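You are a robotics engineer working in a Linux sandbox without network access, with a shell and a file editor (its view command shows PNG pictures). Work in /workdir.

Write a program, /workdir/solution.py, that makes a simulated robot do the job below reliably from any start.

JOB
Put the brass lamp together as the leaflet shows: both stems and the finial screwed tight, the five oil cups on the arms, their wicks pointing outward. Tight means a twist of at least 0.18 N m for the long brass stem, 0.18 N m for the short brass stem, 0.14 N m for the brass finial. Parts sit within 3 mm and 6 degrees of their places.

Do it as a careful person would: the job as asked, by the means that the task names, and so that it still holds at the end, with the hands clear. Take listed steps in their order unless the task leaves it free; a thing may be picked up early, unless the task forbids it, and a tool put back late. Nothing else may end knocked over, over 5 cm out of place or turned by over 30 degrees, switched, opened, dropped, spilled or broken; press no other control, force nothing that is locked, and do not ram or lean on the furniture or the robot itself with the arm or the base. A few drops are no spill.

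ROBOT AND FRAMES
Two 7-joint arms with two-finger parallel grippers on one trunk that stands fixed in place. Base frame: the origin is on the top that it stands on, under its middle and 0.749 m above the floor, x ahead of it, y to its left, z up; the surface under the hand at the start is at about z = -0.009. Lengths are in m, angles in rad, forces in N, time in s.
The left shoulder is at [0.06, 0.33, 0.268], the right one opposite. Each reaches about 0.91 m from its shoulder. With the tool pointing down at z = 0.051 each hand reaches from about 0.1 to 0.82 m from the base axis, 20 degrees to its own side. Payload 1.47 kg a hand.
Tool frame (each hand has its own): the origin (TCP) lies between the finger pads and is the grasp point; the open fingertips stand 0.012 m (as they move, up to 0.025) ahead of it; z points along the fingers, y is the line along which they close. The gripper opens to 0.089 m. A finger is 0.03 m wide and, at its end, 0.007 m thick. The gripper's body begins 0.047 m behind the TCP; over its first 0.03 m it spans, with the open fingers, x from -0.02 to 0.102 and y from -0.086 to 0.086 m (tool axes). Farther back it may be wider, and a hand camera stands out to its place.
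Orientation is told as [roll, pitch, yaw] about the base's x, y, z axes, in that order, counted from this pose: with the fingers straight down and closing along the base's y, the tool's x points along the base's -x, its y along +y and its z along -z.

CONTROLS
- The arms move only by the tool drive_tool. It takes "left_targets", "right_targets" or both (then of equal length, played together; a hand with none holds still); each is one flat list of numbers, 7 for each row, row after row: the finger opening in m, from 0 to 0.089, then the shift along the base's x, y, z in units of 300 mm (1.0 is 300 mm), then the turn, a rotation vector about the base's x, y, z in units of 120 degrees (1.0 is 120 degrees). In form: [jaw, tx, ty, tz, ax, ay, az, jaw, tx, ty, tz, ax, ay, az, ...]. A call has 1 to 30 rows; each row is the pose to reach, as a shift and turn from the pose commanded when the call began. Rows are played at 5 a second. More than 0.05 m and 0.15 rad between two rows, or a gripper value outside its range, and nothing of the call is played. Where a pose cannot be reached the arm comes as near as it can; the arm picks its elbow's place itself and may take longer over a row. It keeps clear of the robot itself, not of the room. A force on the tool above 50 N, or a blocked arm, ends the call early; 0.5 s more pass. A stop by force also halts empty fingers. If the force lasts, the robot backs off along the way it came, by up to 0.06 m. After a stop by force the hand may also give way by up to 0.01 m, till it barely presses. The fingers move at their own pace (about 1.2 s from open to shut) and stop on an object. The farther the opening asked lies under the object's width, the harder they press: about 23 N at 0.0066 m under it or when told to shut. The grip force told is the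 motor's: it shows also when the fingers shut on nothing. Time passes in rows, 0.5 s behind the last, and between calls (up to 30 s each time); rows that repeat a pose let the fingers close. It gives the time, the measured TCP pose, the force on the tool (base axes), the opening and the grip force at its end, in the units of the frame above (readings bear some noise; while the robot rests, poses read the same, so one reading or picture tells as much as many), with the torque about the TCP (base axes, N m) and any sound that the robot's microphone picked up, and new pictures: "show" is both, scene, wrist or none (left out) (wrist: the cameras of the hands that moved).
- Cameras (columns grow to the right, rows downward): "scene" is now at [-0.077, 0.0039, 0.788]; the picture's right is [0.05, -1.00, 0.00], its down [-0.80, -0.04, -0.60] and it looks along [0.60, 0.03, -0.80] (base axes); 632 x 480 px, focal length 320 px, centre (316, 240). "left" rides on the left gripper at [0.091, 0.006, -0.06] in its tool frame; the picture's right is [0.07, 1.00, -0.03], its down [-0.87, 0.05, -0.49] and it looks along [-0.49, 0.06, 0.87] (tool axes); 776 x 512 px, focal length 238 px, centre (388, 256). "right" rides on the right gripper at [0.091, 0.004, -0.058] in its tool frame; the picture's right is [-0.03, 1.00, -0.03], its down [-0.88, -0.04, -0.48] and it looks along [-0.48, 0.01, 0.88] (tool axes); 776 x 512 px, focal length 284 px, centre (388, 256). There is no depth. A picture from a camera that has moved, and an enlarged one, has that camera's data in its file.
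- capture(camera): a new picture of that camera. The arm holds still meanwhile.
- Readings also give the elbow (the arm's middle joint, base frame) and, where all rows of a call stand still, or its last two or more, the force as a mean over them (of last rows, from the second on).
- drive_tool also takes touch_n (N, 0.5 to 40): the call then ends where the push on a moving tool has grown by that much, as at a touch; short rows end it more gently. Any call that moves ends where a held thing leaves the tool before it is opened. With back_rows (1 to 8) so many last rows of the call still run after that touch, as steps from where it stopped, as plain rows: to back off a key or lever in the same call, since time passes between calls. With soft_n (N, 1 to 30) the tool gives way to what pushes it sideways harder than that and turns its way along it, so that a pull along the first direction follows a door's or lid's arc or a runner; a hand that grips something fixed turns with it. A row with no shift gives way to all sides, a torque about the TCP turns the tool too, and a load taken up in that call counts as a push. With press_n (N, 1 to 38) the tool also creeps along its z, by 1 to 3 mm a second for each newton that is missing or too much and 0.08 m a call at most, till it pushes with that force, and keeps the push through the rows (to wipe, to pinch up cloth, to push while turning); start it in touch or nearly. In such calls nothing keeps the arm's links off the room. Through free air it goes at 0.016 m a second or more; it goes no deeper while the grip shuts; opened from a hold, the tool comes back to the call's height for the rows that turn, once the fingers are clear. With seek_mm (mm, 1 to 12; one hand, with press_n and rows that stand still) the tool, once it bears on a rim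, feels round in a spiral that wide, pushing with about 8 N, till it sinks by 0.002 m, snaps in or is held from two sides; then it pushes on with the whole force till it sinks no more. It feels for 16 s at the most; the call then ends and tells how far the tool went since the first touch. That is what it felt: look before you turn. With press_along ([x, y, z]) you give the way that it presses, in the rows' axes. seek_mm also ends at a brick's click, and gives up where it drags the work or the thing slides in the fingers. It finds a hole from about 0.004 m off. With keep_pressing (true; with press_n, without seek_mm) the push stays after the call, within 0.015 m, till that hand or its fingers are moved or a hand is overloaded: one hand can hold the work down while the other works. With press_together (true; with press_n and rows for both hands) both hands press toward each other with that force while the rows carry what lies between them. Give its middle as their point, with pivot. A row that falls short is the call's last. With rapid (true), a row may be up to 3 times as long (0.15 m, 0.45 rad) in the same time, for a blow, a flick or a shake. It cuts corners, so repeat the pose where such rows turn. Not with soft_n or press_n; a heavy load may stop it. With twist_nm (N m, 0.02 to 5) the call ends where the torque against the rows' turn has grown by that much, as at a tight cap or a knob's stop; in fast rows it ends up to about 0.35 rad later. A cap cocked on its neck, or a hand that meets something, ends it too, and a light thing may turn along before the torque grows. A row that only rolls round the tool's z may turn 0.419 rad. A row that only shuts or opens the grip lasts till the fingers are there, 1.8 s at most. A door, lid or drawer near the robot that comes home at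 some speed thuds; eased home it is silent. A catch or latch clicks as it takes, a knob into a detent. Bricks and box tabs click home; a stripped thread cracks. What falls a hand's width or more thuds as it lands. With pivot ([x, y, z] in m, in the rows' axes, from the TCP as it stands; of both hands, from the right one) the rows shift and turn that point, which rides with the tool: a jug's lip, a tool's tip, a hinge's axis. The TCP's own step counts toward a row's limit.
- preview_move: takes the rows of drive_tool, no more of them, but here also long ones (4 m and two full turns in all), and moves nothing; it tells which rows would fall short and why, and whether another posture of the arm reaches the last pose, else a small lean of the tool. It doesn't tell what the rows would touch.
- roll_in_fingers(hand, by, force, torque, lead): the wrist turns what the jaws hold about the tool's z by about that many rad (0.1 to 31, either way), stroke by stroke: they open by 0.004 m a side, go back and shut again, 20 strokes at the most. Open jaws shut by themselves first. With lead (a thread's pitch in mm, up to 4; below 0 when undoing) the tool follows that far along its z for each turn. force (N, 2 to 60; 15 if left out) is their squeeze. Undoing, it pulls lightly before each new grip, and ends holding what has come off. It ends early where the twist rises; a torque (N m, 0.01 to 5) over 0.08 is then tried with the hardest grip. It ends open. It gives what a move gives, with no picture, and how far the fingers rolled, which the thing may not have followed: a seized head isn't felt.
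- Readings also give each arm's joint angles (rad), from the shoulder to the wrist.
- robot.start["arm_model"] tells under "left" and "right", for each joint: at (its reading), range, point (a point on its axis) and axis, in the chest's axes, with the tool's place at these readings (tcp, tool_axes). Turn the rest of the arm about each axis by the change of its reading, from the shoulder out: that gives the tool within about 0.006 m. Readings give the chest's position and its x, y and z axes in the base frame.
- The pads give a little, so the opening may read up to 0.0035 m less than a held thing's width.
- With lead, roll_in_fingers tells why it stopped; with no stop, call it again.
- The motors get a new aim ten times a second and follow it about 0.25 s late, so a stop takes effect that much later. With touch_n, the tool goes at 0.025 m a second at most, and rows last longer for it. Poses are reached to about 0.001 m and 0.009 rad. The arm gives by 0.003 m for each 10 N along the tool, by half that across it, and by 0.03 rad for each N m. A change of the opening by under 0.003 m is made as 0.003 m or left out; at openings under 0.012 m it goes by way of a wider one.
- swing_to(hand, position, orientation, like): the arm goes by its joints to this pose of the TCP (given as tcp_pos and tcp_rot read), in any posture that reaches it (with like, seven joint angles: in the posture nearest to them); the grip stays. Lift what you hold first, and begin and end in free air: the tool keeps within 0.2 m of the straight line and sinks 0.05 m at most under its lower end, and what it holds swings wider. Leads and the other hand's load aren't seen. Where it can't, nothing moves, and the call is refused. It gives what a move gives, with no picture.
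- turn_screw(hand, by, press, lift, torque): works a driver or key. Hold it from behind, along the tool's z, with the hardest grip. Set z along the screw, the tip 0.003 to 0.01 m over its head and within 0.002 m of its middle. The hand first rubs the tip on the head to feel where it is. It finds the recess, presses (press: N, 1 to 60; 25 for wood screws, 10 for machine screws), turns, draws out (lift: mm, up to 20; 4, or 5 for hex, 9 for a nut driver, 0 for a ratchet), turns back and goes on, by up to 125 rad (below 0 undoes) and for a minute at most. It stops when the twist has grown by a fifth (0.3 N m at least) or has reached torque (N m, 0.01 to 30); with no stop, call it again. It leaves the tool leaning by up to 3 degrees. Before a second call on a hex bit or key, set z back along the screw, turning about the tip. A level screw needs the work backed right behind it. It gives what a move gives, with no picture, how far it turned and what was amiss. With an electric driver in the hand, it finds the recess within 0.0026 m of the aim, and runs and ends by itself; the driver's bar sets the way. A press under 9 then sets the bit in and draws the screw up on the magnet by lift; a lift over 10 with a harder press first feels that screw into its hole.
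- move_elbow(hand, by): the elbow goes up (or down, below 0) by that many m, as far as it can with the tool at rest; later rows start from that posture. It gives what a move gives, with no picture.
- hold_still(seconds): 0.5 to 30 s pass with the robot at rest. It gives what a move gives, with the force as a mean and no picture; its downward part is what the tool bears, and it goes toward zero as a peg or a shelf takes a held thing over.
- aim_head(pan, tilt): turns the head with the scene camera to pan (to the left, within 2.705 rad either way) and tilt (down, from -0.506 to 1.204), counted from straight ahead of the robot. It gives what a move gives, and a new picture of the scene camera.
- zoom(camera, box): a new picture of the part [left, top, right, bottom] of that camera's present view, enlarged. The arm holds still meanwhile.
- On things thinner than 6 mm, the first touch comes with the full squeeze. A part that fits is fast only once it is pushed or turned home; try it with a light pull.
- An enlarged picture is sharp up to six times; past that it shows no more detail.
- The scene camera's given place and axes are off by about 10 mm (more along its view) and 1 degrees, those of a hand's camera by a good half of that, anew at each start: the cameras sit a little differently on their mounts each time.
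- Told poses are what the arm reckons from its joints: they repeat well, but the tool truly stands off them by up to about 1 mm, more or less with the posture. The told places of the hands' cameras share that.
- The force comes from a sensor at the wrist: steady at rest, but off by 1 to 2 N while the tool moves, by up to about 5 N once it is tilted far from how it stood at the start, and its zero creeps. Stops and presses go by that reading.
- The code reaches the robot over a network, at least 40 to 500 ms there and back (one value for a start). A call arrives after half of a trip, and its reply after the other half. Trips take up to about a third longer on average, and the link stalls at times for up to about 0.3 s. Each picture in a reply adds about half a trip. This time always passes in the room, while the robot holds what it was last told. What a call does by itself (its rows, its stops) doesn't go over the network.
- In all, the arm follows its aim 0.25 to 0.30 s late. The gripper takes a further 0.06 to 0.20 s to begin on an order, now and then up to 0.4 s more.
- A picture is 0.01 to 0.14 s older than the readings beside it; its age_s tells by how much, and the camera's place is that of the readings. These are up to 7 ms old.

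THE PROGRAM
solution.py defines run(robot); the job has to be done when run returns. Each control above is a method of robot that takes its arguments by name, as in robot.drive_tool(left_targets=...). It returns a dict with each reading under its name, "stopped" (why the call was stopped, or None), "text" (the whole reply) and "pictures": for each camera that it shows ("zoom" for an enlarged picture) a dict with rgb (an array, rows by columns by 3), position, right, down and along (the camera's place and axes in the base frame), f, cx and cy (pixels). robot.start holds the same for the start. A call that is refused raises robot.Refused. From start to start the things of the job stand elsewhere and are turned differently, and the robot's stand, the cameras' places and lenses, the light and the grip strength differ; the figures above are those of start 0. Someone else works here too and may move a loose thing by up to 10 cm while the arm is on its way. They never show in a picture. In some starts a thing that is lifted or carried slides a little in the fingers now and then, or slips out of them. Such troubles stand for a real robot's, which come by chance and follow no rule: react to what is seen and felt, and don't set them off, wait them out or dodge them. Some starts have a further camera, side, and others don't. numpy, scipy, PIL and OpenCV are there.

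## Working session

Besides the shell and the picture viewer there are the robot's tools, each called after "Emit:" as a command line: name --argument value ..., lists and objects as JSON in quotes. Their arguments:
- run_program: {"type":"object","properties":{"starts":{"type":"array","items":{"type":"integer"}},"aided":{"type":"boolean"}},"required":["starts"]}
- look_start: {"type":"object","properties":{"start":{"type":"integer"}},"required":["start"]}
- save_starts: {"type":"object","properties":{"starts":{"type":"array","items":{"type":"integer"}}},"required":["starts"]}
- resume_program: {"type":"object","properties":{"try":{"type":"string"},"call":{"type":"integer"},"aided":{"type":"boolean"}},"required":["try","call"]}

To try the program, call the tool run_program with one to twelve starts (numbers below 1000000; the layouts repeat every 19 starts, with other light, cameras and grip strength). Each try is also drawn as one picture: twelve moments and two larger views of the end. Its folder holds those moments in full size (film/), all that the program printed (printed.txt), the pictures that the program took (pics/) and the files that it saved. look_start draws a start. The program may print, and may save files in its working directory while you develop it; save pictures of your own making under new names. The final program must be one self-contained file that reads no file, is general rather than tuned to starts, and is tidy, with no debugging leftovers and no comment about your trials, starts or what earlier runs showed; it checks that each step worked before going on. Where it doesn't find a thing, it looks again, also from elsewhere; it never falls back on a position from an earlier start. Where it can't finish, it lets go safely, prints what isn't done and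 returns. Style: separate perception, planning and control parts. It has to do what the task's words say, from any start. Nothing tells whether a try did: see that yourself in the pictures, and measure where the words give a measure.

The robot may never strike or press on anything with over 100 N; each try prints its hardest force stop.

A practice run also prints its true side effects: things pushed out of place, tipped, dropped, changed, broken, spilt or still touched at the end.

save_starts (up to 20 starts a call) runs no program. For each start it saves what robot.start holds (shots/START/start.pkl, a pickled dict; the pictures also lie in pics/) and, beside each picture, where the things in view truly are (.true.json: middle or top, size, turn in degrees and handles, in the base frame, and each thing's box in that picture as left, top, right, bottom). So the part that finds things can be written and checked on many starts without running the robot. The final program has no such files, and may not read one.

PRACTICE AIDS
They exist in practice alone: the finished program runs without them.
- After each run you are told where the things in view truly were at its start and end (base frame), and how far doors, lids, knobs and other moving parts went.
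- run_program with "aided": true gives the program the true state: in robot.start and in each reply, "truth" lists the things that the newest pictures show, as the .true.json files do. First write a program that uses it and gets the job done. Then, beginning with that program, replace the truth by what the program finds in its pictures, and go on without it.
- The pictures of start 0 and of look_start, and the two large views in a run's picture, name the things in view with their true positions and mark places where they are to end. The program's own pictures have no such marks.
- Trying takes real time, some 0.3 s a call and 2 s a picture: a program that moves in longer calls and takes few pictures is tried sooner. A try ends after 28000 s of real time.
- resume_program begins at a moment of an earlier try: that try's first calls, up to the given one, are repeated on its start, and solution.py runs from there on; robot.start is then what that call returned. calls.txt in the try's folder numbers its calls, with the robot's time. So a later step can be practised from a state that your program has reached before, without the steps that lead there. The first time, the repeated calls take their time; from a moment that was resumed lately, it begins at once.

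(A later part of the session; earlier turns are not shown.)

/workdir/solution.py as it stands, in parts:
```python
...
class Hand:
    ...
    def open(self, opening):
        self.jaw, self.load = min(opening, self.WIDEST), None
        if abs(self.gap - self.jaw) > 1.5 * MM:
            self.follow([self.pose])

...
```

Emit:
run_program --starts '[206,207,208,209,210,211,212,213,214,218]'

```text
start 206: the program ran to its end; ended at 752 s after 477 calls; force stops 0; side effects: none; picture: runs/035_start206/film.png
truly, at the start (base frame, m): brass lamp foot middle [0.603, -0.005, 0.038], turned -8.0 degrees; brass drip dish middle [0.421, -0.372, 0.014], turned 35.0 degrees; brass collar middle [0.554, -0.342, 0.011], turned -120.0 degrees; brass arm wheel middle [0.52, 0.33, 0.013], turned -121.0 degrees; brass oil cup middle [0.647, 0.191, 0.023], turned -91.0 degrees; brass oil cup middle [0.592, 0.229, 0.023], turned -93.0 degrees; brass oil cup middle [0.534, 0.193, 0.023], turned -91.0 degrees; brass oil cup middle [0.478, 0.232, 0.023], turned -91.0 degrees; brass oil cup middle [0.401, 0.236, 0.02], turned 33.0 degrees; long brass stem middle [0.472, -0.113, 0.016], turned -4.0 degrees; short brass stem middle [0.588, -0.276, 0.017], turned -101.0 degrees; brass finial middle [0.556, -0.136, 0.012], turned -79.0 degrees; red stem tray middle [0.493, -0.308, 0.007], turned 92.0 degrees; brass lamp leaflet middle [0.2, -0.04, 0.132], turned 88.0 degrees; red cup tray middle [0.536, 0.293, 0.01], turned 89.0 degrees; teal t-shirt middle [0.314, 0.562, 0.031], its own corners (two of the hem, then the upper outer ends) [[0.316, 0.641, 0.001], [0.319, 0.569, 0.001], [0.212, 0.52, 0.0], [0.395, 0.611, 0.0]], the middle of its top edge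 [0.285, 0.48, 0.004], 20% lying open
truly, at the end (base frame, m): brass lamp foot middle [0.603, -0.006, 0.038], turned -18.0 degrees; brass drip dish middle [0.603, -0.006, 0.053], turned -35.0 degrees; brass collar middle [0.603, -0.006, 0.135], turned 100.0 degrees; brass arm wheel middle [0.605, -0.012, 0.199], turned -164.0 degrees; brass oil cup middle [0.549, 0.037, 0.211], turned 142.0 degrees; brass oil cup middle [0.546, -0.044, 0.211], turned -146.0 degrees; brass oil cup middle [0.622, -0.072, 0.211], turned -74.0 degrees; brass oil cup middle [0.671, -0.008, 0.211], turned -2.0 degrees; brass oil cup middle [0.627, 0.059, 0.211], turned 71.0 degrees; long brass stem middle [0.603, -0.006, 0.109], turned 128.0 degrees; short brass stem middle [0.603, -0.006, 0.181], turned 123.0 degrees; brass finial middle [0.603, -0.006, 0.237], turned -168.0 degrees; red stem tray middle [0.493, -0.308, 0.007], turned 92.0 degrees; red cup tray middle [0.535, 0.293, 0.01], turned 89.0 degrees; teal t-shirt middle [0.314, 0.562, 0.031], its own corners (two of the hem, then the upper outer ends) [[0.316, 0.641, 0.001], [0.319, 0.569, 0.001], [0.212, 0.52, 0.0], [0.395, 0.611, 0.0]], the middle of its top edge [0.285, 0.48, 0.004], 20% lying open
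The lamp is put together.

start 207: the program ran to its end; ended at 877 s after 571 calls; force stops 0; side effects: none; picture: runs/035_start207/film.png
truly, at the start (base frame, m): brass lamp foot middle [0.581, -0.01, 0.038], turned -97.0 degrees; brass drip dish middle [0.49, -0.314, 0.014], turned 63.0 degrees; brass collar middle [0.618, -0.297, 0.011], turned -144.0 degrees; brass arm wheel middle [0.411, 0.306, 0.013], turned -150.0 degrees; brass oil cup middle [0.625, 0.214, 0.023], turned -77.0 degrees; brass oil cup middle [0.562, 0.237, 0.023], turned -77.0 degrees; brass oil cup middle [0.515, 0.188, 0.023], turned -77.0 degrees; brass oil cup middle [0.453, 0.212, 0.023], turned -58.0 degrees; brass oil cup middle [0.334, 0.194, 0.007], turned 58.0 degrees; long brass stem middle [0.427, 0.023, 0.015], turned 54.0 degrees; short brass stem middle [0.41, -0.099, 0.013], turned -43.0 degrees; brass finial middle [0.582, -0.25, 0.016], turned -8.0 degrees; brass lamp leaflet middle [0.186, 0.001, 0.132], turned 93.0 degrees; red stem tray middle [0.532, -0.277, 0.007], turned 92.0 degrees; red cup tray middle [0.492, 0.285, 0.01], turned 103.0 degrees
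truly, at the end (base frame, m): brass lamp foot middle [0.58, -0.009, 0.038], turned -110.0 degrees; brass drip dish middle [0.58, -0.009, 0.053], turned -130.0 degrees; brass collar middle [0.58, -0.009, 0.134], turned 45.0 degrees; brass arm wheel middle [0.581, -0.014, 0.198], turned -166.0 degrees; brass oil cup middle [0.521, -0.045, 0.211], turned -148.0 degrees; brass oil cup middle [0.527, 0.036, 0.211], turned 140.0 degrees; brass oil cup middle [0.596, -0.075, 0.211], turned -76.0 degrees; brass oil cup middle [0.605, 0.056, 0.211], turned 68.0 degrees; brass oil cup middle [0.649, -0.013, 0.211], turned -4.0 degrees; long brass stem middle [0.58, -0.009, 0.109], turned 128.0 degrees; short brass stem middle [0.58, -0.009, 0.181], turned 175.0 degrees; brass finial middle [0.58, -0.009, 0.237], turned 89.0 degrees; red cup tray middle [0.492, 0.285, 0.01], turned 103.0 degrees; red stem tray middle [0.533, -0.277, 0.007], turned 93.0 degrees; teal t-shirt middle [0.225, 0.543, 0.031], its own corners (two of the hem, then the upper outer ends) [[0.215, 0.621, 0.001], [0.229, 0.55, 0.001], [0.13, 0.487, 0.0], [0.298, 0.602, 0.0]], the middle of its top edge [0.208, 0.458, 0.004], 20% lying open
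The lamp is put together.

start 208: the program ran to its end; ended at 784 s after 470 calls; force stops 0; side effects: none; picture: runs/035_start208/film.png
truly, at the start (base frame, m): brass lamp foot middle [0.536, 0.018, 0.035], turned 89.0 degrees; brass drip dish middle [0.464, -0.358, 0.011], turned -76.0 degrees; brass collar middle [0.616, -0.344, 0.008], turned 126.0 degrees; brass arm wheel middle [0.652, 0.363, 0.011], turned -68.0 degrees; brass oil cup middle [0.725, 0.174, 0.02], turned -86.0 degrees; brass oil cup middle [0.665, 0.207, 0.02], turned -86.0 degrees; brass oil cup middle [0.612, 0.165, 0.02], turned -95.0 degrees; brass oil cup middle [0.552, 0.198, 0.02], turned -86.0 degrees; brass oil cup middle [0.476, 0.257, 0.009], turned -59.0 degrees; long brass stem middle [0.555, -0.122, 0.013], turned -82.0 degrees; short brass stem middle [0.417, -0.093, 0.01], turned -162.0 degrees; brass finial middle [0.514, -0.262, 0.013], turned -115.0 degrees; brass lamp leaflet middle [0.229, -0.025, 0.129], turned 96.0 degrees; red stem tray middle [0.534, -0.333, 0.004], turned 95.0 degrees; red cup tray middle [0.604, 0.265, 0.007], turned 94.0 degrees; teal t-shirt middle [0.344, 0.561, 0.028], its own corners (two of the hem, then the upper outer ends) [[0.347, 0.64, -0.002], [0.349, 0.567, -0.002], [0.242, 0.521, -0.003], [0.426, 0.608, -0.003]], the middle of its top edge [0.314, 0.479, 0.001], 20% lying open
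truly, at the end (base frame, m): brass lamp foot middle [0.534, 0.015, 0.035], turned 75.0 degrees; brass drip dish middle [0.534, 0.016, 0.05], turned -90.0 degrees; brass collar middle [0.534, 0.016, 0.132], turned 119.0 degrees; brass arm wheel middle [0.54, 0.015, 0.196], turned -95.0 degrees; brass oil cup middle [0.549, -0.052, 0.208], turned -76.0 degrees; brass oil cup middle [0.482, 0.06, 0.208], turned 139.0 degrees; brass oil cup middle [0.476, -0.02, 0.208], turned -149.0 degrees; brass oil cup middle [0.561, 0.079, 0.208], turned 67.0 degrees; brass oil cup middle [0.603, 0.01, 0.208], turned -5.0 degrees; long brass stem middle [0.534, 0.015, 0.106], turned -79.0 degrees; short brass stem middle [0.534, 0.015, 0.178], turned 16.0 degrees; brass finial middle [0.534, 0.015, 0.234], turned 113.0 degrees; red stem tray middle [0.534, -0.333, 0.004], turned 95.0 degrees; red cup tray middle [0.603, 0.265, 0.007], turned 94.0 degrees; teal t-shirt middle [0.344, 0.561, 0.028], its own corners (two of the hem, then the upper outer ends) [[0.347, 0.64, -0.002], [0.349, 0.567, -0.002], [0.242, 0.521, -0.003], [0.426, 0.608, -0.003]], the middle of its top edge [0.314, 0.479, 0.001], 20% lying open
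The lamp is put together.

start 209: the program ran to its end; ended at 815 s after 474 calls; force stops 0; side effects: none; picture: runs/035_start209/film.png
truly, at the start (base frame, m): brass lamp foot middle [0.546, 0.081, 0.026], turned -154.0 degrees; brass drip dish middle [0.568, -0.218, 0.004], turned 85.0 degrees; brass collar middle [0.693, -0.181, 0.001], turned -13.0 degrees; brass arm wheel middle [0.599, 0.385, 0.003], turned 79.0 degrees; brass oil cup middle [0.675, 0.24, 0.013], turned -97.0 degrees; brass oil cup middle [0.627, 0.28, 0.013], turned -93.0 degrees; brass oil cup middle [0.572, 0.253, 0.013], turned -97.0 degrees; brass oil cup middle [0.524, 0.293, 0.013], turned -97.0 degrees; brass oil cup middle [0.4, 0.264, -0.002], turned 86.0 degrees; long brass stem middle [0.472, -0.063, 0.006], turned -19.0 degrees; short brass stem middle [0.532, -0.121, 0.007], turned -167.0 degrees; brass finial middle [0.69, -0.064, 0.007], turned -17.0 degrees; brass lamp leaflet middle [0.254, 0.036, 0.123], turned 89.0 degrees; teal t-shirt middle [0.279, 0.585, 0.023], its own corners (two of the hem, then the upper outer ends) [[0.268, 0.664, -0.008], [0.283, 0.593, -0.008], [0.185, 0.528, -0.008], [0.351, 0.646, -0.008]], the middle of its top edge [0.264, 0.5, -0.004], 20% lying open; red stem tray middle [0.608, -0.189, -0.002], turned 108.0 degrees
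truly, at the end (base frame, m): brass lamp foot middle [0.545, 0.08, 0.026], turned -168.0 degrees; brass drip dish middle [0.545, 0.08, 0.04], turned 71.0 degrees; brass collar middle [0.545, 0.08, 0.115], turned -24.0 degrees; brass arm wheel middle [0.541, 0.084, 0.173], turned 47.0 degrees; brass oil cup middle [0.491, 0.049, 0.185], turned -151.0 degrees; brass oil cup middle [0.558, 0.018, 0.185], turned -78.0 degrees; brass oil cup middle [0.499, 0.123, 0.185], turned 137.0 degrees; brass oil cup middle [0.572, 0.138, 0.185], turned 65.0 degrees; brass oil cup middle [0.608, 0.073, 0.185], turned -6.0 degrees; long brass stem middle [0.545, 0.08, 0.091], turned 81.0 degrees; short brass stem middle [0.545, 0.08, 0.157], turned 51.0 degrees; brass finial middle [0.545, 0.08, 0.209], turned -148.0 degrees; red cup tray middle [0.582, 0.343, 0.0], turned 83.0 degrees; red stem tray middle [0.607, -0.184, -0.002], turned 107.0 degrees; teal t-shirt middle [0.279, 0.585, 0.023], its own corners (two of the hem, then the upper outer ends) [[0.268, 0.664, -0.008], [0.283, 0.593, -0.008], [0.185, 0.528, -0.008], [0.351, 0.646, -0.008]], the middle of its top edge [0.264, 0.5, -0.004], 20% lying open
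The lamp is put together.

start 210: the program ran to its end; ended at 971 s after 506 calls; force stops 0; side effects: none; picture: runs/035_start210/film.png
truly, at the start (base frame, m): brass lamp foot middle [0.612, 0.05, 0.034], turned -73.0 degrees; brass drip dish middle [0.562, -0.278, 0.01], turned 146.0 degrees; brass collar middle [0.661, -0.253, 0.007], turned 5.0 degrees; brass arm wheel middle [0.57, 0.386, 0.009], turned 18.0 degrees; brass oil cup middle [0.704, 0.24, 0.019], turned -89.0 degrees; brass oil cup middle [0.648, 0.276, 0.019], turned -89.0 degrees; brass oil cup middle [0.593, 0.239, 0.019], turned -89.0 degrees; brass oil cup middle [0.537, 0.275, 0.019], turned -89.0 degrees; brass oil cup middle [0.412, 0.253, 0.005], turned 178.0 degrees; long brass stem middle [0.578, -0.088, 0.013], turned 105.0 degrees; short brass stem middle [0.683, -0.172, 0.014], turned 23.0 degrees; brass finial middle [0.452, -0.081, 0.008], turned -28.0 degrees; brass lamp leaflet middle [0.265, 0.018, 0.129], turned 97.0 degrees; red cup tray middle [0.592, 0.337, 0.006], turned 91.0 degrees; teal t-shirt middle [0.325, 0.593, 0.028], its own corners (two of the hem, then the upper outer ends) [[0.319, 0.672, -0.002], [0.329, 0.6, -0.003], [0.228, 0.542, -0.003], [0.401, 0.649, -0.003]], the middle of its top edge [0.305, 0.509, 0.001], 20% lying open; red stem tray middle [0.595, -0.234, 0.004], turned 111.0 degrees
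truly, at the end (base frame, m): brass lamp foot middle [0.612, 0.051, 0.034], turned -82.0 degrees; brass drip dish middle [0.612, 0.05, 0.049], turned 137.0 degrees; brass collar middle [0.611, 0.05, 0.129], turned 2.0 degrees; brass arm wheel middle [0.617, 0.048, 0.192], turned -122.0 degrees; brass oil cup middle [0.663, 0.094, 0.204], turned 40.0 degrees; brass oil cup middle [0.544, 0.047, 0.204], turned -176.0 degrees; brass oil cup middle [0.595, -0.015, 0.204], turned -104.0 degrees; brass oil cup middle [0.587, 0.114, 0.204], turned 112.0 degrees; brass oil cup middle [0.669, 0.015, 0.204], turned -33.0 degrees; long brass stem middle [0.612, 0.051, 0.103], turned 98.0 degrees; short brass stem middle [0.612, 0.051, 0.174], turned 150.0 degrees; brass finial middle [0.612, 0.051, 0.229], turned 17.0 degrees; red cup tray middle [0.591, 0.337, 0.006], turned 90.0 degrees; red stem tray middle [0.595, -0.234, 0.004], turned 111.0 degrees; teal t-shirt middle [0.325, 0.593, 0.028], its own corners (two of the hem, then the upper outer ends) [[0.319, 0.672, -0.002], [0.329, 0.6, -0.003], [0.228, 0.542, -0.003], [0.401, 0.649, -0.003]], the middle of its top edge [0.305, 0.509, 0.001], 20% lying open
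The lamp is put together.

start 211: the program ran to its end; ended at 977 s after 611 calls; force stops 0; side effects: none; picture: runs/035_start211/film.png
truly, at the start (base frame, m): brass lamp foot middle [0.681, 0.017, 0.027], turned 171.0 degrees; brass drip dish middle [0.5, -0.409, 0.005], turned 73.0 degrees; brass collar middle [0.647, -0.384, 0.002], turned 10.0 degrees; brass arm wheel middle [0.592, 0.299, 0.004], turned 50.0 degrees; brass oil cup middle [0.733, 0.165, 0.013], turned -84.0 degrees; brass oil cup middle [0.676, 0.194, 0.013], turned -84.0 degrees; brass oil cup middle [0.627, 0.154, 0.013], turned -84.0 degrees; brass oil cup middle [0.57, 0.183, 0.013], turned -84.0 degrees; brass oil cup middle [0.508, 0.216, 0.01], turned -145.0 degrees; long brass stem middle [0.458, -0.127, 0.006], turned 156.0 degrees; short brass stem middle [0.527, -0.275, 0.008], turned 80.0 degrees; brass finial middle [0.595, -0.171, 0.003], turned -61.0 degrees; brass lamp leaflet middle [0.257, -0.022, 0.124], turned 87.0 degrees; red stem tray middle [0.561, -0.346, -0.002], turned 101.0 degrees; red cup tray middle [0.617, 0.247, 0.001], turned 96.0 degrees; teal t-shirt middle [0.382, 0.532, 0.023], its own corners (two of the hem, then the upper outer ends) [[0.385, 0.611, -0.007], [0.387, 0.539, -0.008], [0.279, 0.492, -0.008], [0.464, 0.579, -0.008]], the middle of its top edge [0.352, 0.451, -0.004], 20% lying open
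truly, at the end (base frame, m): brass lamp foot middle [0.644, 0.03, 0.027], turned 158.0 degrees; brass drip dish middle [0.643, 0.03, 0.042], turned -164.0 degrees; brass collar middle [0.644, 0.03, 0.118], turned -115.0 degrees; brass arm wheel middle [0.65, 0.031, 0.179], turned -82.0 degrees; brass oil cup middle [0.673, -0.028, 0.19], turned -64.0 degrees; brass oil cup middle [0.598, -0.016, 0.19], turned -137.0 degrees; brass oil cup middle [0.655, 0.094, 0.19], turned 80.0 degrees; brass oil cup middle [0.587, 0.06, 0.19], turned 152.0 degrees; brass oil cup middle [0.708, 0.039, 0.19], turned 8.0 degrees; long brass stem middle [0.644, 0.03, 0.094], turned -130.0 degrees; short brass stem middle [0.644, 0.03, 0.162], turned -69.0 degrees; brass finial middle [0.644, 0.03, 0.215], turned -101.0 degrees; red stem tray middle [0.563, -0.347, -0.002], turned 101.0 degrees; teal t-shirt middle [0.382, 0.532, 0.023], its own corners (two of the hem, then the upper outer ends) [[0.385, 0.611, -0.007], [0.387, 0.539, -0.008], [0.279, 0.492, -0.008], [0.464, 0.579, -0.008]], the middle of its top edge [0.352, 0.451, -0.004], 20% lying open; red cup tray middle [0.617, 0.247, 0.001], turned 96.0 degrees
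Setback: the collar has slipped out.
The lamp is put together.

start 212: the program ran to its end; ended at 997 s after 586 calls; force stops 0; side effects: none; picture: runs/035_start212/film.png
truly, at the start (base frame, m): brass lamp foot middle [0.49, 0.024, 0.025], turned -168.0 degrees; brass drip dish middle [0.462, -0.324, 0.003], turned 36.0 degrees; brass collar middle [0.573, -0.352, 0.0], turned -33.0 degrees; brass arm wheel middle [0.593, 0.308, 0.002], turned -48.0 degrees; brass oil cup middle [0.675, 0.2, 0.012], turned -80.0 degrees; brass oil cup middle [0.619, 0.224, 0.012], turned -80.0 degrees; brass oil cup middle [0.575, 0.182, 0.012], turned -80.0 degrees; brass oil cup middle [0.519, 0.206, 0.012], turned -80.0 degrees; brass oil cup middle [0.454, 0.246, 0.004], turned -179.0 degrees; long brass stem middle [0.401, -0.119, 0.005], turned 3.0 degrees; short brass stem middle [0.506, -0.115, 0.003], turned 72.0 degrees; brass finial middle [0.538, -0.241, 0.005], turned 19.0 degrees; brass lamp leaflet middle [0.224, 0.128, 0.123], turned 78.0 degrees; red stem tray middle [0.532, -0.305, -0.003], turned 73.0 degrees; red cup tray middle [0.559, 0.271, 0.0], turned 100.0 degrees; teal t-shirt middle [0.344, 0.555, 0.022], its own corners (two of the hem, then the upper outer ends) [[0.349, 0.634, -0.008], [0.349, 0.561, -0.008], [0.241, 0.518, -0.009], [0.427, 0.6, -0.009]], the middle of its top edge [0.312, 0.475, -0.005], 20% lying open
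truly, at the end (base frame, m): brass lamp foot middle [0.485, 0.022, 0.025], turned 168.0 degrees; brass drip dish middle [0.485, 0.022, 0.039], turned 12.0 degrees; brass collar middle [0.486, 0.023, 0.112], turned -72.0 degrees; brass arm wheel middle [0.483, 0.017, 0.169], turned 157.0 degrees; brass oil cup middle [0.532, -0.019, 0.181], turned -41.0 degrees; brass oil cup middle [0.472, 0.082, 0.181], turned 103.0 degrees; brass oil cup middle [0.423, 0.028, 0.181], turned 174.0 degrees; brass oil cup middle [0.461, -0.035, 0.181], turned -113.0 degrees; brass oil cup middle [0.538, 0.053, 0.181], turned 31.0 degrees; long brass stem middle [0.485, 0.022, 0.089], turned -170.0 degrees; short brass stem middle [0.485, 0.022, 0.154], turned -175.0 degrees; brass finial middle [0.485, 0.022, 0.204], turned -123.0 degrees; red stem tray middle [0.532, -0.305, -0.003], turned 73.0 degrees; red cup tray middle [0.559, 0.271, 0.0], turned 100.0 degrees; teal t-shirt middle [0.344, 0.555, 0.022], its own corners (two of the hem, then the upper outer ends) [[0.349, 0.634, -0.008], [0.349, 0.561, -0.008], [0.241, 0.518, -0.009], [0.427, 0.6, -0.009]], the middle of its top edge [0.312, 0.475, -0.005], 20% lying open; brass lamp leaflet middle [0.224, 0.128, 0.123], turned 78.0 degrees
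Setback: the cup has slipped out.
The lamp is put together.

start 213: the program ran to its end; ended at 790 s after 544 calls; force stops 0; side effects: none; picture: runs/035_start213/film.png
truly, at the start (base frame, m): brass lamp foot middle [0.514, 0.001, 0.037], turned 172.0 degrees; brass drip dish middle [0.424, -0.413, 0.014], turned -24.0 degrees; brass collar middle [0.578, -0.398, 0.01], turned -45.0 degrees; brass arm wheel middle [0.548, 0.341, 0.014], turned -100.0 degrees; brass oil cup middle [0.643, 0.148, 0.023], turned -106.0 degrees; brass oil cup middle [0.586, 0.179, 0.023], turned -85.0 degrees; brass oil cup middle [0.534, 0.138, 0.023], turned -75.0 degrees; brass oil cup middle [0.475, 0.169, 0.023], turned -85.0 degrees; brass oil cup middle [0.334, 0.146, 0.007], turned -145.0 degrees; long brass stem middle [0.611, -0.139, 0.015], turned -61.0 degrees; short brass stem middle [0.547, -0.26, 0.017], turned 85.0 degrees; brass finial middle [0.466, -0.168, 0.012], turned -176.0 degrees; brass lamp leaflet middle [0.196, -0.002, 0.132], turned 91.0 degrees; red cup tray middle [0.524, 0.235, 0.009], turned 95.0 degrees; red stem tray middle [0.495, -0.359, 0.007], turned 100.0 degrees; teal t-shirt middle [0.253, 0.502, 0.031], its own corners (two of the hem, then the upper outer ends) [[0.248, 0.581, 0.001], [0.257, 0.509, 0.001], [0.155, 0.452, 0.0], [0.329, 0.557, 0.0]], the middle of its top edge [0.231, 0.418, 0.004], 20% lying open
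truly, at the end (base frame, m): brass lamp foot middle [0.514, 0.0, 0.037], turned 158.0 degrees; brass drip dish middle [0.514, 0.0, 0.052], turned -38.0 degrees; brass collar middle [0.513, 0.0, 0.132], turned 130.0 degrees; brass arm wheel middle [0.515, -0.006, 0.195], turned -164.0 degrees; brass oil cup middle [0.457, -0.038, 0.207], turned -147.0 degrees; brass oil cup middle [0.461, 0.042, 0.207], turned 141.0 degrees; brass oil cup middle [0.532, -0.065, 0.207], turned -74.0 degrees; brass oil cup middle [0.537, 0.063, 0.207], turned 70.0 degrees; brass oil cup middle [0.581, -0.003, 0.207], turned -2.0 degrees; long brass stem middle [0.514, 0.0, 0.107], turned -46.0 degrees; short brass stem middle [0.514, 0.0, 0.178], turned -58.0 degrees; brass finial middle [0.514, 0.0, 0.233], turned 81.0 degrees; red stem tray middle [0.495, -0.359, 0.007], turned 100.0 degrees; red cup tray middle [0.524, 0.235, 0.009], turned 95.0 degrees; teal t-shirt middle [0.253, 0.502, 0.031], its own corners (two of the hem, then the upper outer ends) [[0.248, 0.581, 0.001], [0.257, 0.509, 0.001], [0.155, 0.452, 0.0], [0.329, 0.557, 0.0]], the middle of its top edge [0.231, 0.418, 0.004], 20% lying open
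The lamp is put together.

start 214: the program ran to its end; ended at 943 s after 556 calls; force stops 0; side effects: none; picture: runs/035_start214/film.png
truly, at the start (base frame, m): brass lamp foot middle [0.629, 0.105, 0.035], turned -34.0 degrees; brass drip dish middle [0.518, -0.286, 0.011], turned -170.0 degrees; brass collar middle [0.665, -0.258, 0.008], turned 51.0 degrees; brass arm wheel middle [0.545, 0.377, 0.01], turned 151.0 degrees; brass oil cup middle [0.682, 0.266, 0.02], turned -82.0 degrees; brass oil cup middle [0.621, 0.295, 0.02], turned -82.0 degrees; brass oil cup middle [0.57, 0.251, 0.02], turned -82.0 degrees; brass oil cup middle [0.509, 0.28, 0.02], turned -82.0 degrees; brass oil cup middle [0.397, 0.292, 0.005], turned 175.0 degrees; long brass stem middle [0.475, -0.063, 0.013], turned 2.0 degrees; short brass stem middle [0.676, -0.155, 0.015], turned -124.0 degrees; brass finial middle [0.581, -0.116, 0.013], turned 175.0 degrees; red cup tray middle [0.557, 0.35, 0.007], turned 98.0 degrees; brass lamp leaflet middle [0.244, 0.079, 0.129], turned 101.0 degrees; red stem tray middle [0.586, -0.223, 0.004], turned 100.0 degrees; teal t-shirt middle [0.255, 0.594, 0.029], its own corners (two of the hem, then the upper outer ends) [[0.242, 0.672, -0.002], [0.259, 0.601, -0.002], [0.163, 0.534, -0.002], [0.326, 0.656, -0.002]], the middle of its top edge [0.242, 0.508, 0.002], 20% lying open
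truly, at the end (base frame, m): brass lamp foot middle [0.628, 0.104, 0.035], turned -37.0 degrees; brass drip dish middle [0.629, 0.105, 0.05], turned -23.0 degrees; brass collar middle [0.628, 0.105, 0.132], turned -132.0 degrees; brass arm wheel middle [0.623, 0.101, 0.196], turned 124.0 degrees; brass oil cup middle [0.647, 0.038, 0.208], turned -74.0 degrees; brass oil cup middle [0.571, 0.065, 0.208], turned -146.0 degrees; brass oil cup middle [0.652, 0.169, 0.208], turned 69.0 degrees; brass oil cup middle [0.573, 0.146, 0.208], turned 142.0 degrees; brass oil cup middle [0.697, 0.102, 0.208], turned -2.0 degrees; long brass stem middle [0.628, 0.104, 0.106], turned 43.0 degrees; short brass stem middle [0.628, 0.104, 0.178], turned -32.0 degrees; brass finial middle [0.628, 0.104, 0.234], turned 160.0 degrees; red cup tray middle [0.556, 0.35, 0.007], turned 98.0 degrees; red stem tray middle [0.586, -0.223, 0.004], turned 100.0 degrees; brass lamp leaflet middle [0.244, 0.079, 0.129], turned 101.0 degrees; teal t-shirt middle [0.255, 0.594, 0.029], its own corners (two of the hem, then the upper outer ends) [[0.242, 0.672, -0.002], [0.259, 0.601, -0.002], [0.163, 0.534, -0.002], [0.326, 0.656, -0.002]], the middle of its top edge [0.242, 0.508, 0.002], 20% lying open
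The lamp is put together.

start 218: the program ran to its end; ended at 1054 s after 566 calls; force stops 0; side effects: none; picture: runs/035_start218/film.png
truly, at the start (base frame, m): brass lamp foot middle [0.623, -0.008, 0.029], turned 91.0 degrees; brass drip dish middle [0.501, -0.355, 0.008], turned 21.0 degrees; brass collar middle [0.653, -0.332, 0.005], turned -120.0 degrees; brass arm wheel middle [0.631, 0.298, 0.007], turned -131.0 degrees; brass oil cup middle [0.693, 0.152, 0.016], turned -104.0 degrees; brass oil cup middle [0.65, 0.197, 0.016], turned -104.0 degrees; brass oil cup middle [0.592, 0.176, 0.016], turned -104.0 degrees; brass oil cup middle [0.549, 0.222, 0.016], turned -104.0 degrees; brass oil cup middle [0.465, 0.253, 0.004], turned 8.0 degrees; long brass stem middle [0.615, -0.127, 0.009], turned 68.0 degrees; short brass stem middle [0.588, -0.206, 0.011], turned 13.0 degrees; brass finial middle [0.465, -0.103, 0.006], turned -51.0 degrees; red cup tray middle [0.613, 0.265, 0.004], turned 76.0 degrees; brass lamp leaflet middle [0.245, 0.055, 0.127], turned 96.0 degrees; teal t-shirt middle [0.326, 0.554, 0.026], its own corners (two of the hem, then the upper outer ends) [[0.322, 0.633, -0.004], [0.33, 0.561, -0.004], [0.226, 0.506, -0.005], [0.403, 0.607, -0.005]], the middle of its top edge [0.301, 0.47, -0.001], 20% lying open; red stem tray middle [0.565, -0.303, 0.001], turned 90.0 degrees
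truly, at the end (base frame, m): brass lamp foot middle [0.61, 0.004, 0.029], turned 60.0 degrees; brass drip dish middle [0.61, 0.005, 0.044], turned -55.0 degrees; brass collar middle [0.61, 0.004, 0.118], turned -59.0 degrees; brass arm wheel middle [0.611, -0.001, 0.177], turned -167.0 degrees; brass oil cup middle [0.673, -0.001, 0.189], turned -4.0 degrees; brass oil cup middle [0.625, -0.058, 0.189], turned -76.0 degrees; brass oil cup middle [0.635, 0.062, 0.189], turned 68.0 degrees; brass oil cup middle [0.556, -0.029, 0.189], turned -149.0 degrees; brass oil cup middle [0.562, 0.045, 0.189], turned 139.0 degrees; long brass stem middle [0.61, 0.004, 0.095], turned -176.0 degrees; short brass stem middle [0.61, 0.004, 0.161], turned -25.0 degrees; brass finial middle [0.61, 0.004, 0.213], turned 28.0 degrees; red stem tray middle [0.565, -0.303, 0.001], turned 90.0 degrees; red cup tray middle [0.613, 0.265, 0.004], turned 76.0 degrees; teal t-shirt middle [0.326, 0.554, 0.026], its own corners (two of the hem, then the upper outer ends) [[0.322, 0.633, -0.004], [0.33, 0.561, -0.004], [0.226, 0.506, -0.005], [0.403, 0.607, -0.005]], the middle of its top edge [0.301, 0.47, -0.001], 20% lying open; brass lamp leaflet middle [0.245, 0.055, 0.127], turned 96.0 degrees
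Setback: there was no way to take the cup.
The lamp is put together.
```

```bash
cd /workdir && cmp solution.py tmp/clean1.py && echo same && wc -l solution.py && ls -d runs/035* && ls runs/035_start206 runs/035_start206/film && grep -n -i -E "open\(|pickle|truth|start [0-9]|trial|debug" solution.py | head -20
```

```text
same
2258 solution.py
runs/035_start206
runs/035_start207
runs/035_start208
runs/035_start209
runs/035_start210
runs/035_start211
runs/035_start212
runs/035_start213
runs/035_start214
runs/035_start218
runs/035_start206:
calls.txt
film
film.png
pics
printed.txt
solution.py

runs/035_start206/film:
00_0s.png
01_24s.png
02_53s.png
03_117s.png
04_148s.png
05_188s.png
06_234s.png
07_293s.png
08_362s.png
09_504s.png
10_628s.png
11_752s.png
874:    trials, told = [], {view.lens: view.lens.mount for view in views}
879:        trials.append((sum(disc.support for disc in discs), discs, {lens: lens.mount for lens in told}))
882:    _, world.loose, mounts = max(trials, key=lambda trial: trial[0])
1126:    trials = []
1128:        trials.append(body.at(pose))
1129:        Fit({trials[-1]: doubt}, views, others).run(*reaches)
1130:        if trials[-1].support > enough:
1132:    return max(trials, key=lambda trial: trial.support)
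1830:    def open(self, opening):
1836:        self.open(opening)
1931:                return hand.open(hand.WIDEST)
2126:            hand.open(width + 30 * MM)
2143:            hand.open(width + 10 * MM)
2160:        hand.open(width + 10 * MM)
```

```bash
cd /workdir && for d in runs/035*; do echo "== $d"; cat $d/printed.txt; done
```

```text
== runs/035_start206
The lamp is put together.
== runs/035_start207
The lamp is put together.
== runs/035_start208
The lamp is put together.
== runs/035_start209
The lamp is put together.
== runs/035_start210
The lamp is put together.
== runs/035_start211
Setback: the collar has slipped out.
The lamp is put together.
== runs/035_start212
Setback: the cup has slipped out.
The lamp is put together.
== runs/035_start213
The lamp is put together.
== runs/035_start214
The lamp is put together.
== runs/035_start218
Setback: there was no way to take the cup.
The lamp is put together.
```

```bash
cd /workdir && cmp solution.py runs/035_start206/solution.py && echo same_as_run && python3 -c "
from PIL import Image
import glob
fs=sorted(glob.glob('runs/035*/film.png'))
for f in fs: print(f, Image.open(f).size)
"
```

```text
same_as_run
runs/035_start206/film.png (1280, 1000)
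runs/035_start207/film.png (1280, 1000)
runs/035_start208/film.png (1280, 1000)
runs/035_start209/film.png (1280, 1000)
runs/035_start210/film.png (1280, 1000)
runs/035_start211/film.png (1280, 1000)
runs/035_start212/film.png (1280, 1000)
runs/035_start213/film.png (1280, 1000)
runs/035_start214/film.png (1280, 1000)
runs/035_start218/film.png (1280, 1000)
```

View /workdir/runs/035_start211/film.png

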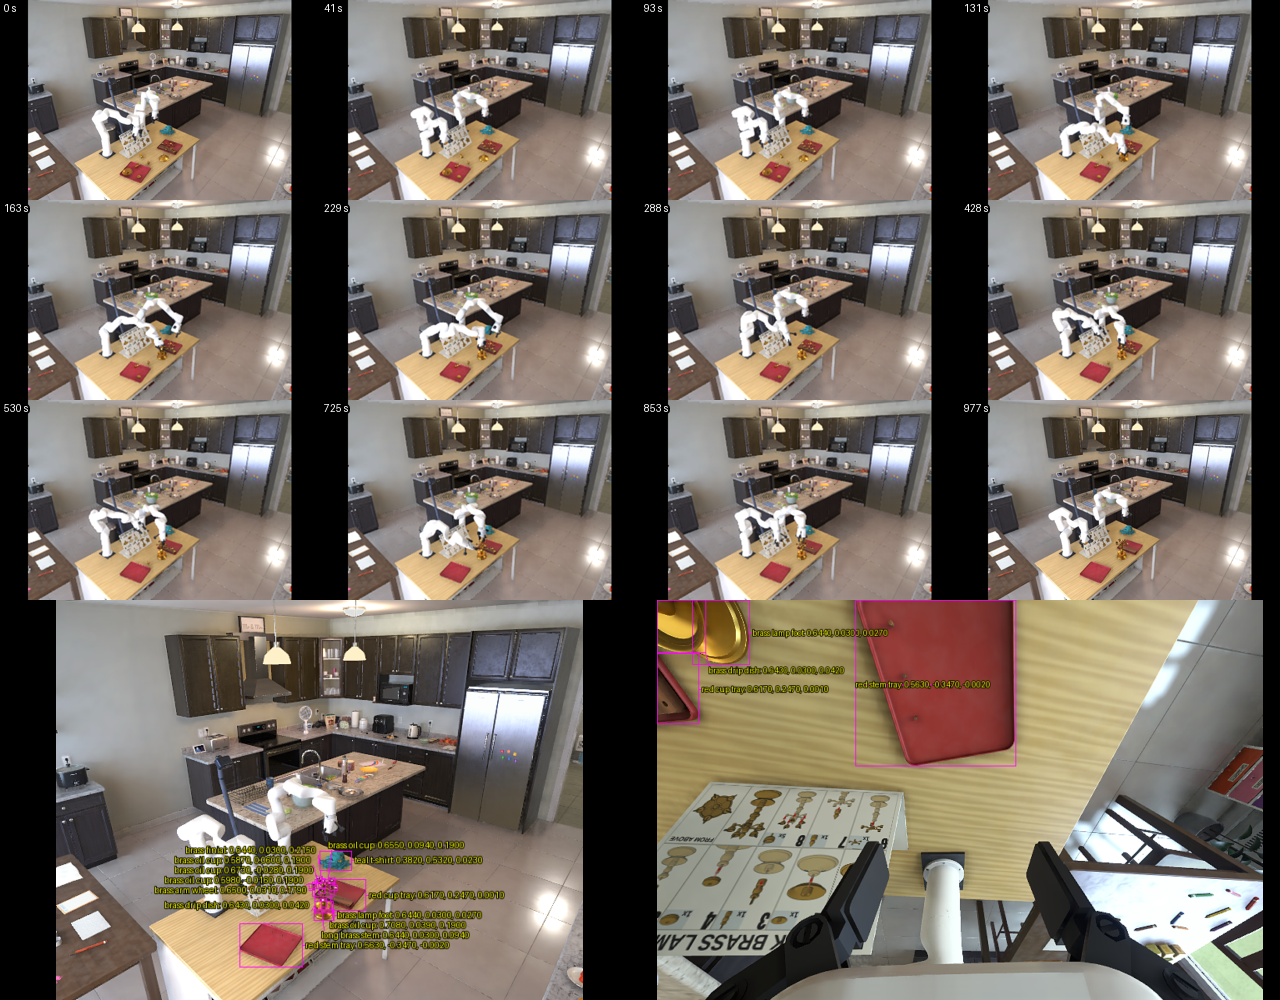

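```bash
cd /workdir && for d in runs/035*; do echo $d $(ls $d/pics | grep png | tail -4); done; python3 -c "
from PIL import Image, ImageDraw
import glob
ds=sorted(glob.glob('runs/035*'))
W,H=480,317
sheet=Image.new('RGB',(W*4,H*3))
for i,d in enumerate(ds):
    f=sorted(glob.glob(d+'/pics/*.png'))[-1]
    im=Image.open(f).convert('RGB').resize((W,H))
    ImageDraw.Draw(im).text((5,5),d[-8:]+' '+f.split('/')[-1],fill=(0,255,255))
    sheet.paste(im,((i%4)*W,(i//4)*H))
sheet.save('tmp/final_sheet.png')
"
```

```text
runs/035_start206 501_zoom.png 502_zoom.png 512_zoom.png 520_zoom.png
runs/035_start207 597_zoom.png 598_zoom.png 607_zoom.png 616_zoom.png
runs/035_start208 498_zoom.png 499_zoom.png 505_zoom.png 512_zoom.png
runs/035_start209 502_zoom.png 503_zoom.png 508_zoom.png 517_zoom.png
runs/035_start210 534_zoom.png 535_zoom.png 543_zoom.png 551_zoom.png
runs/035_start211 639_zoom.png 640_zoom.png 647_zoom.png 656_zoom.png
runs/035_start212 615_zoom.png 616_zoom.png 625_zoom.png 632_zoom.png
runs/035_start213 570_zoom.png 571_zoom.png 579_zoom.png 588_zoom.png
runs/035_start214 586_zoom.png 587_zoom.png 596_zoom.png 603_zoom.png
runs/035_start218 596_zoom.png 597_zoom.png 605_zoom.png 614_zoom.png
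```

View /workdir/tmp/final_sheet.png

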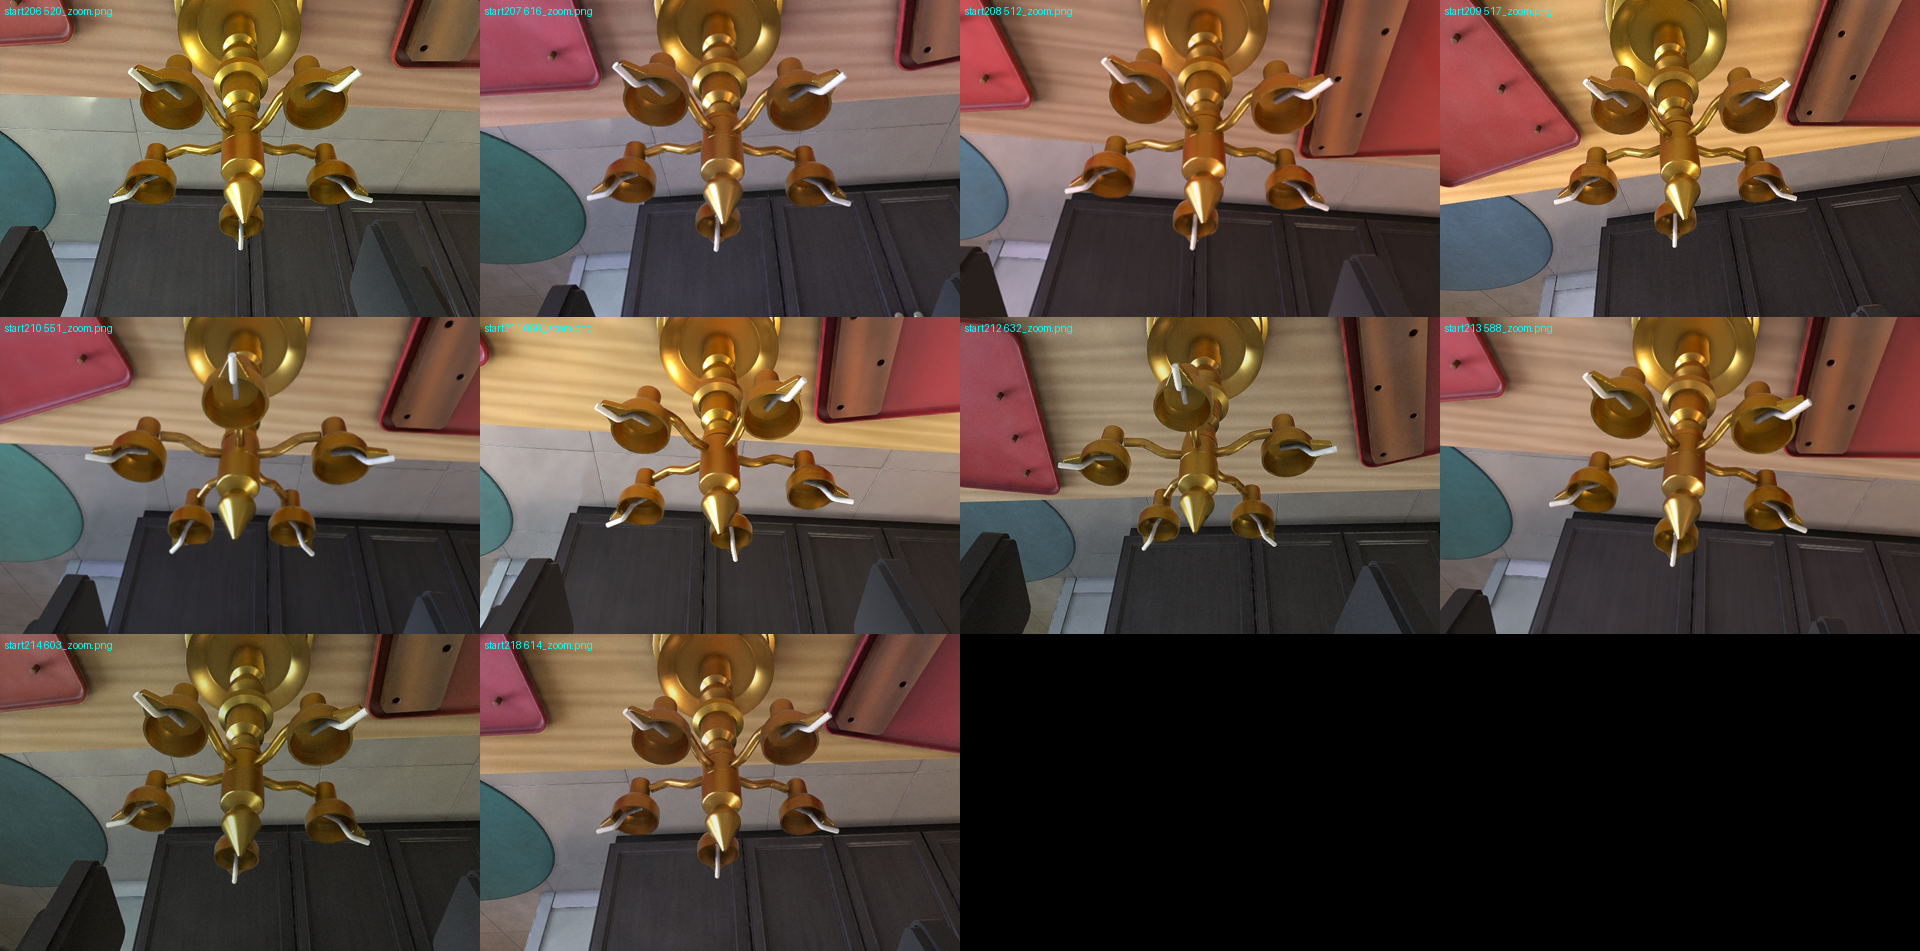

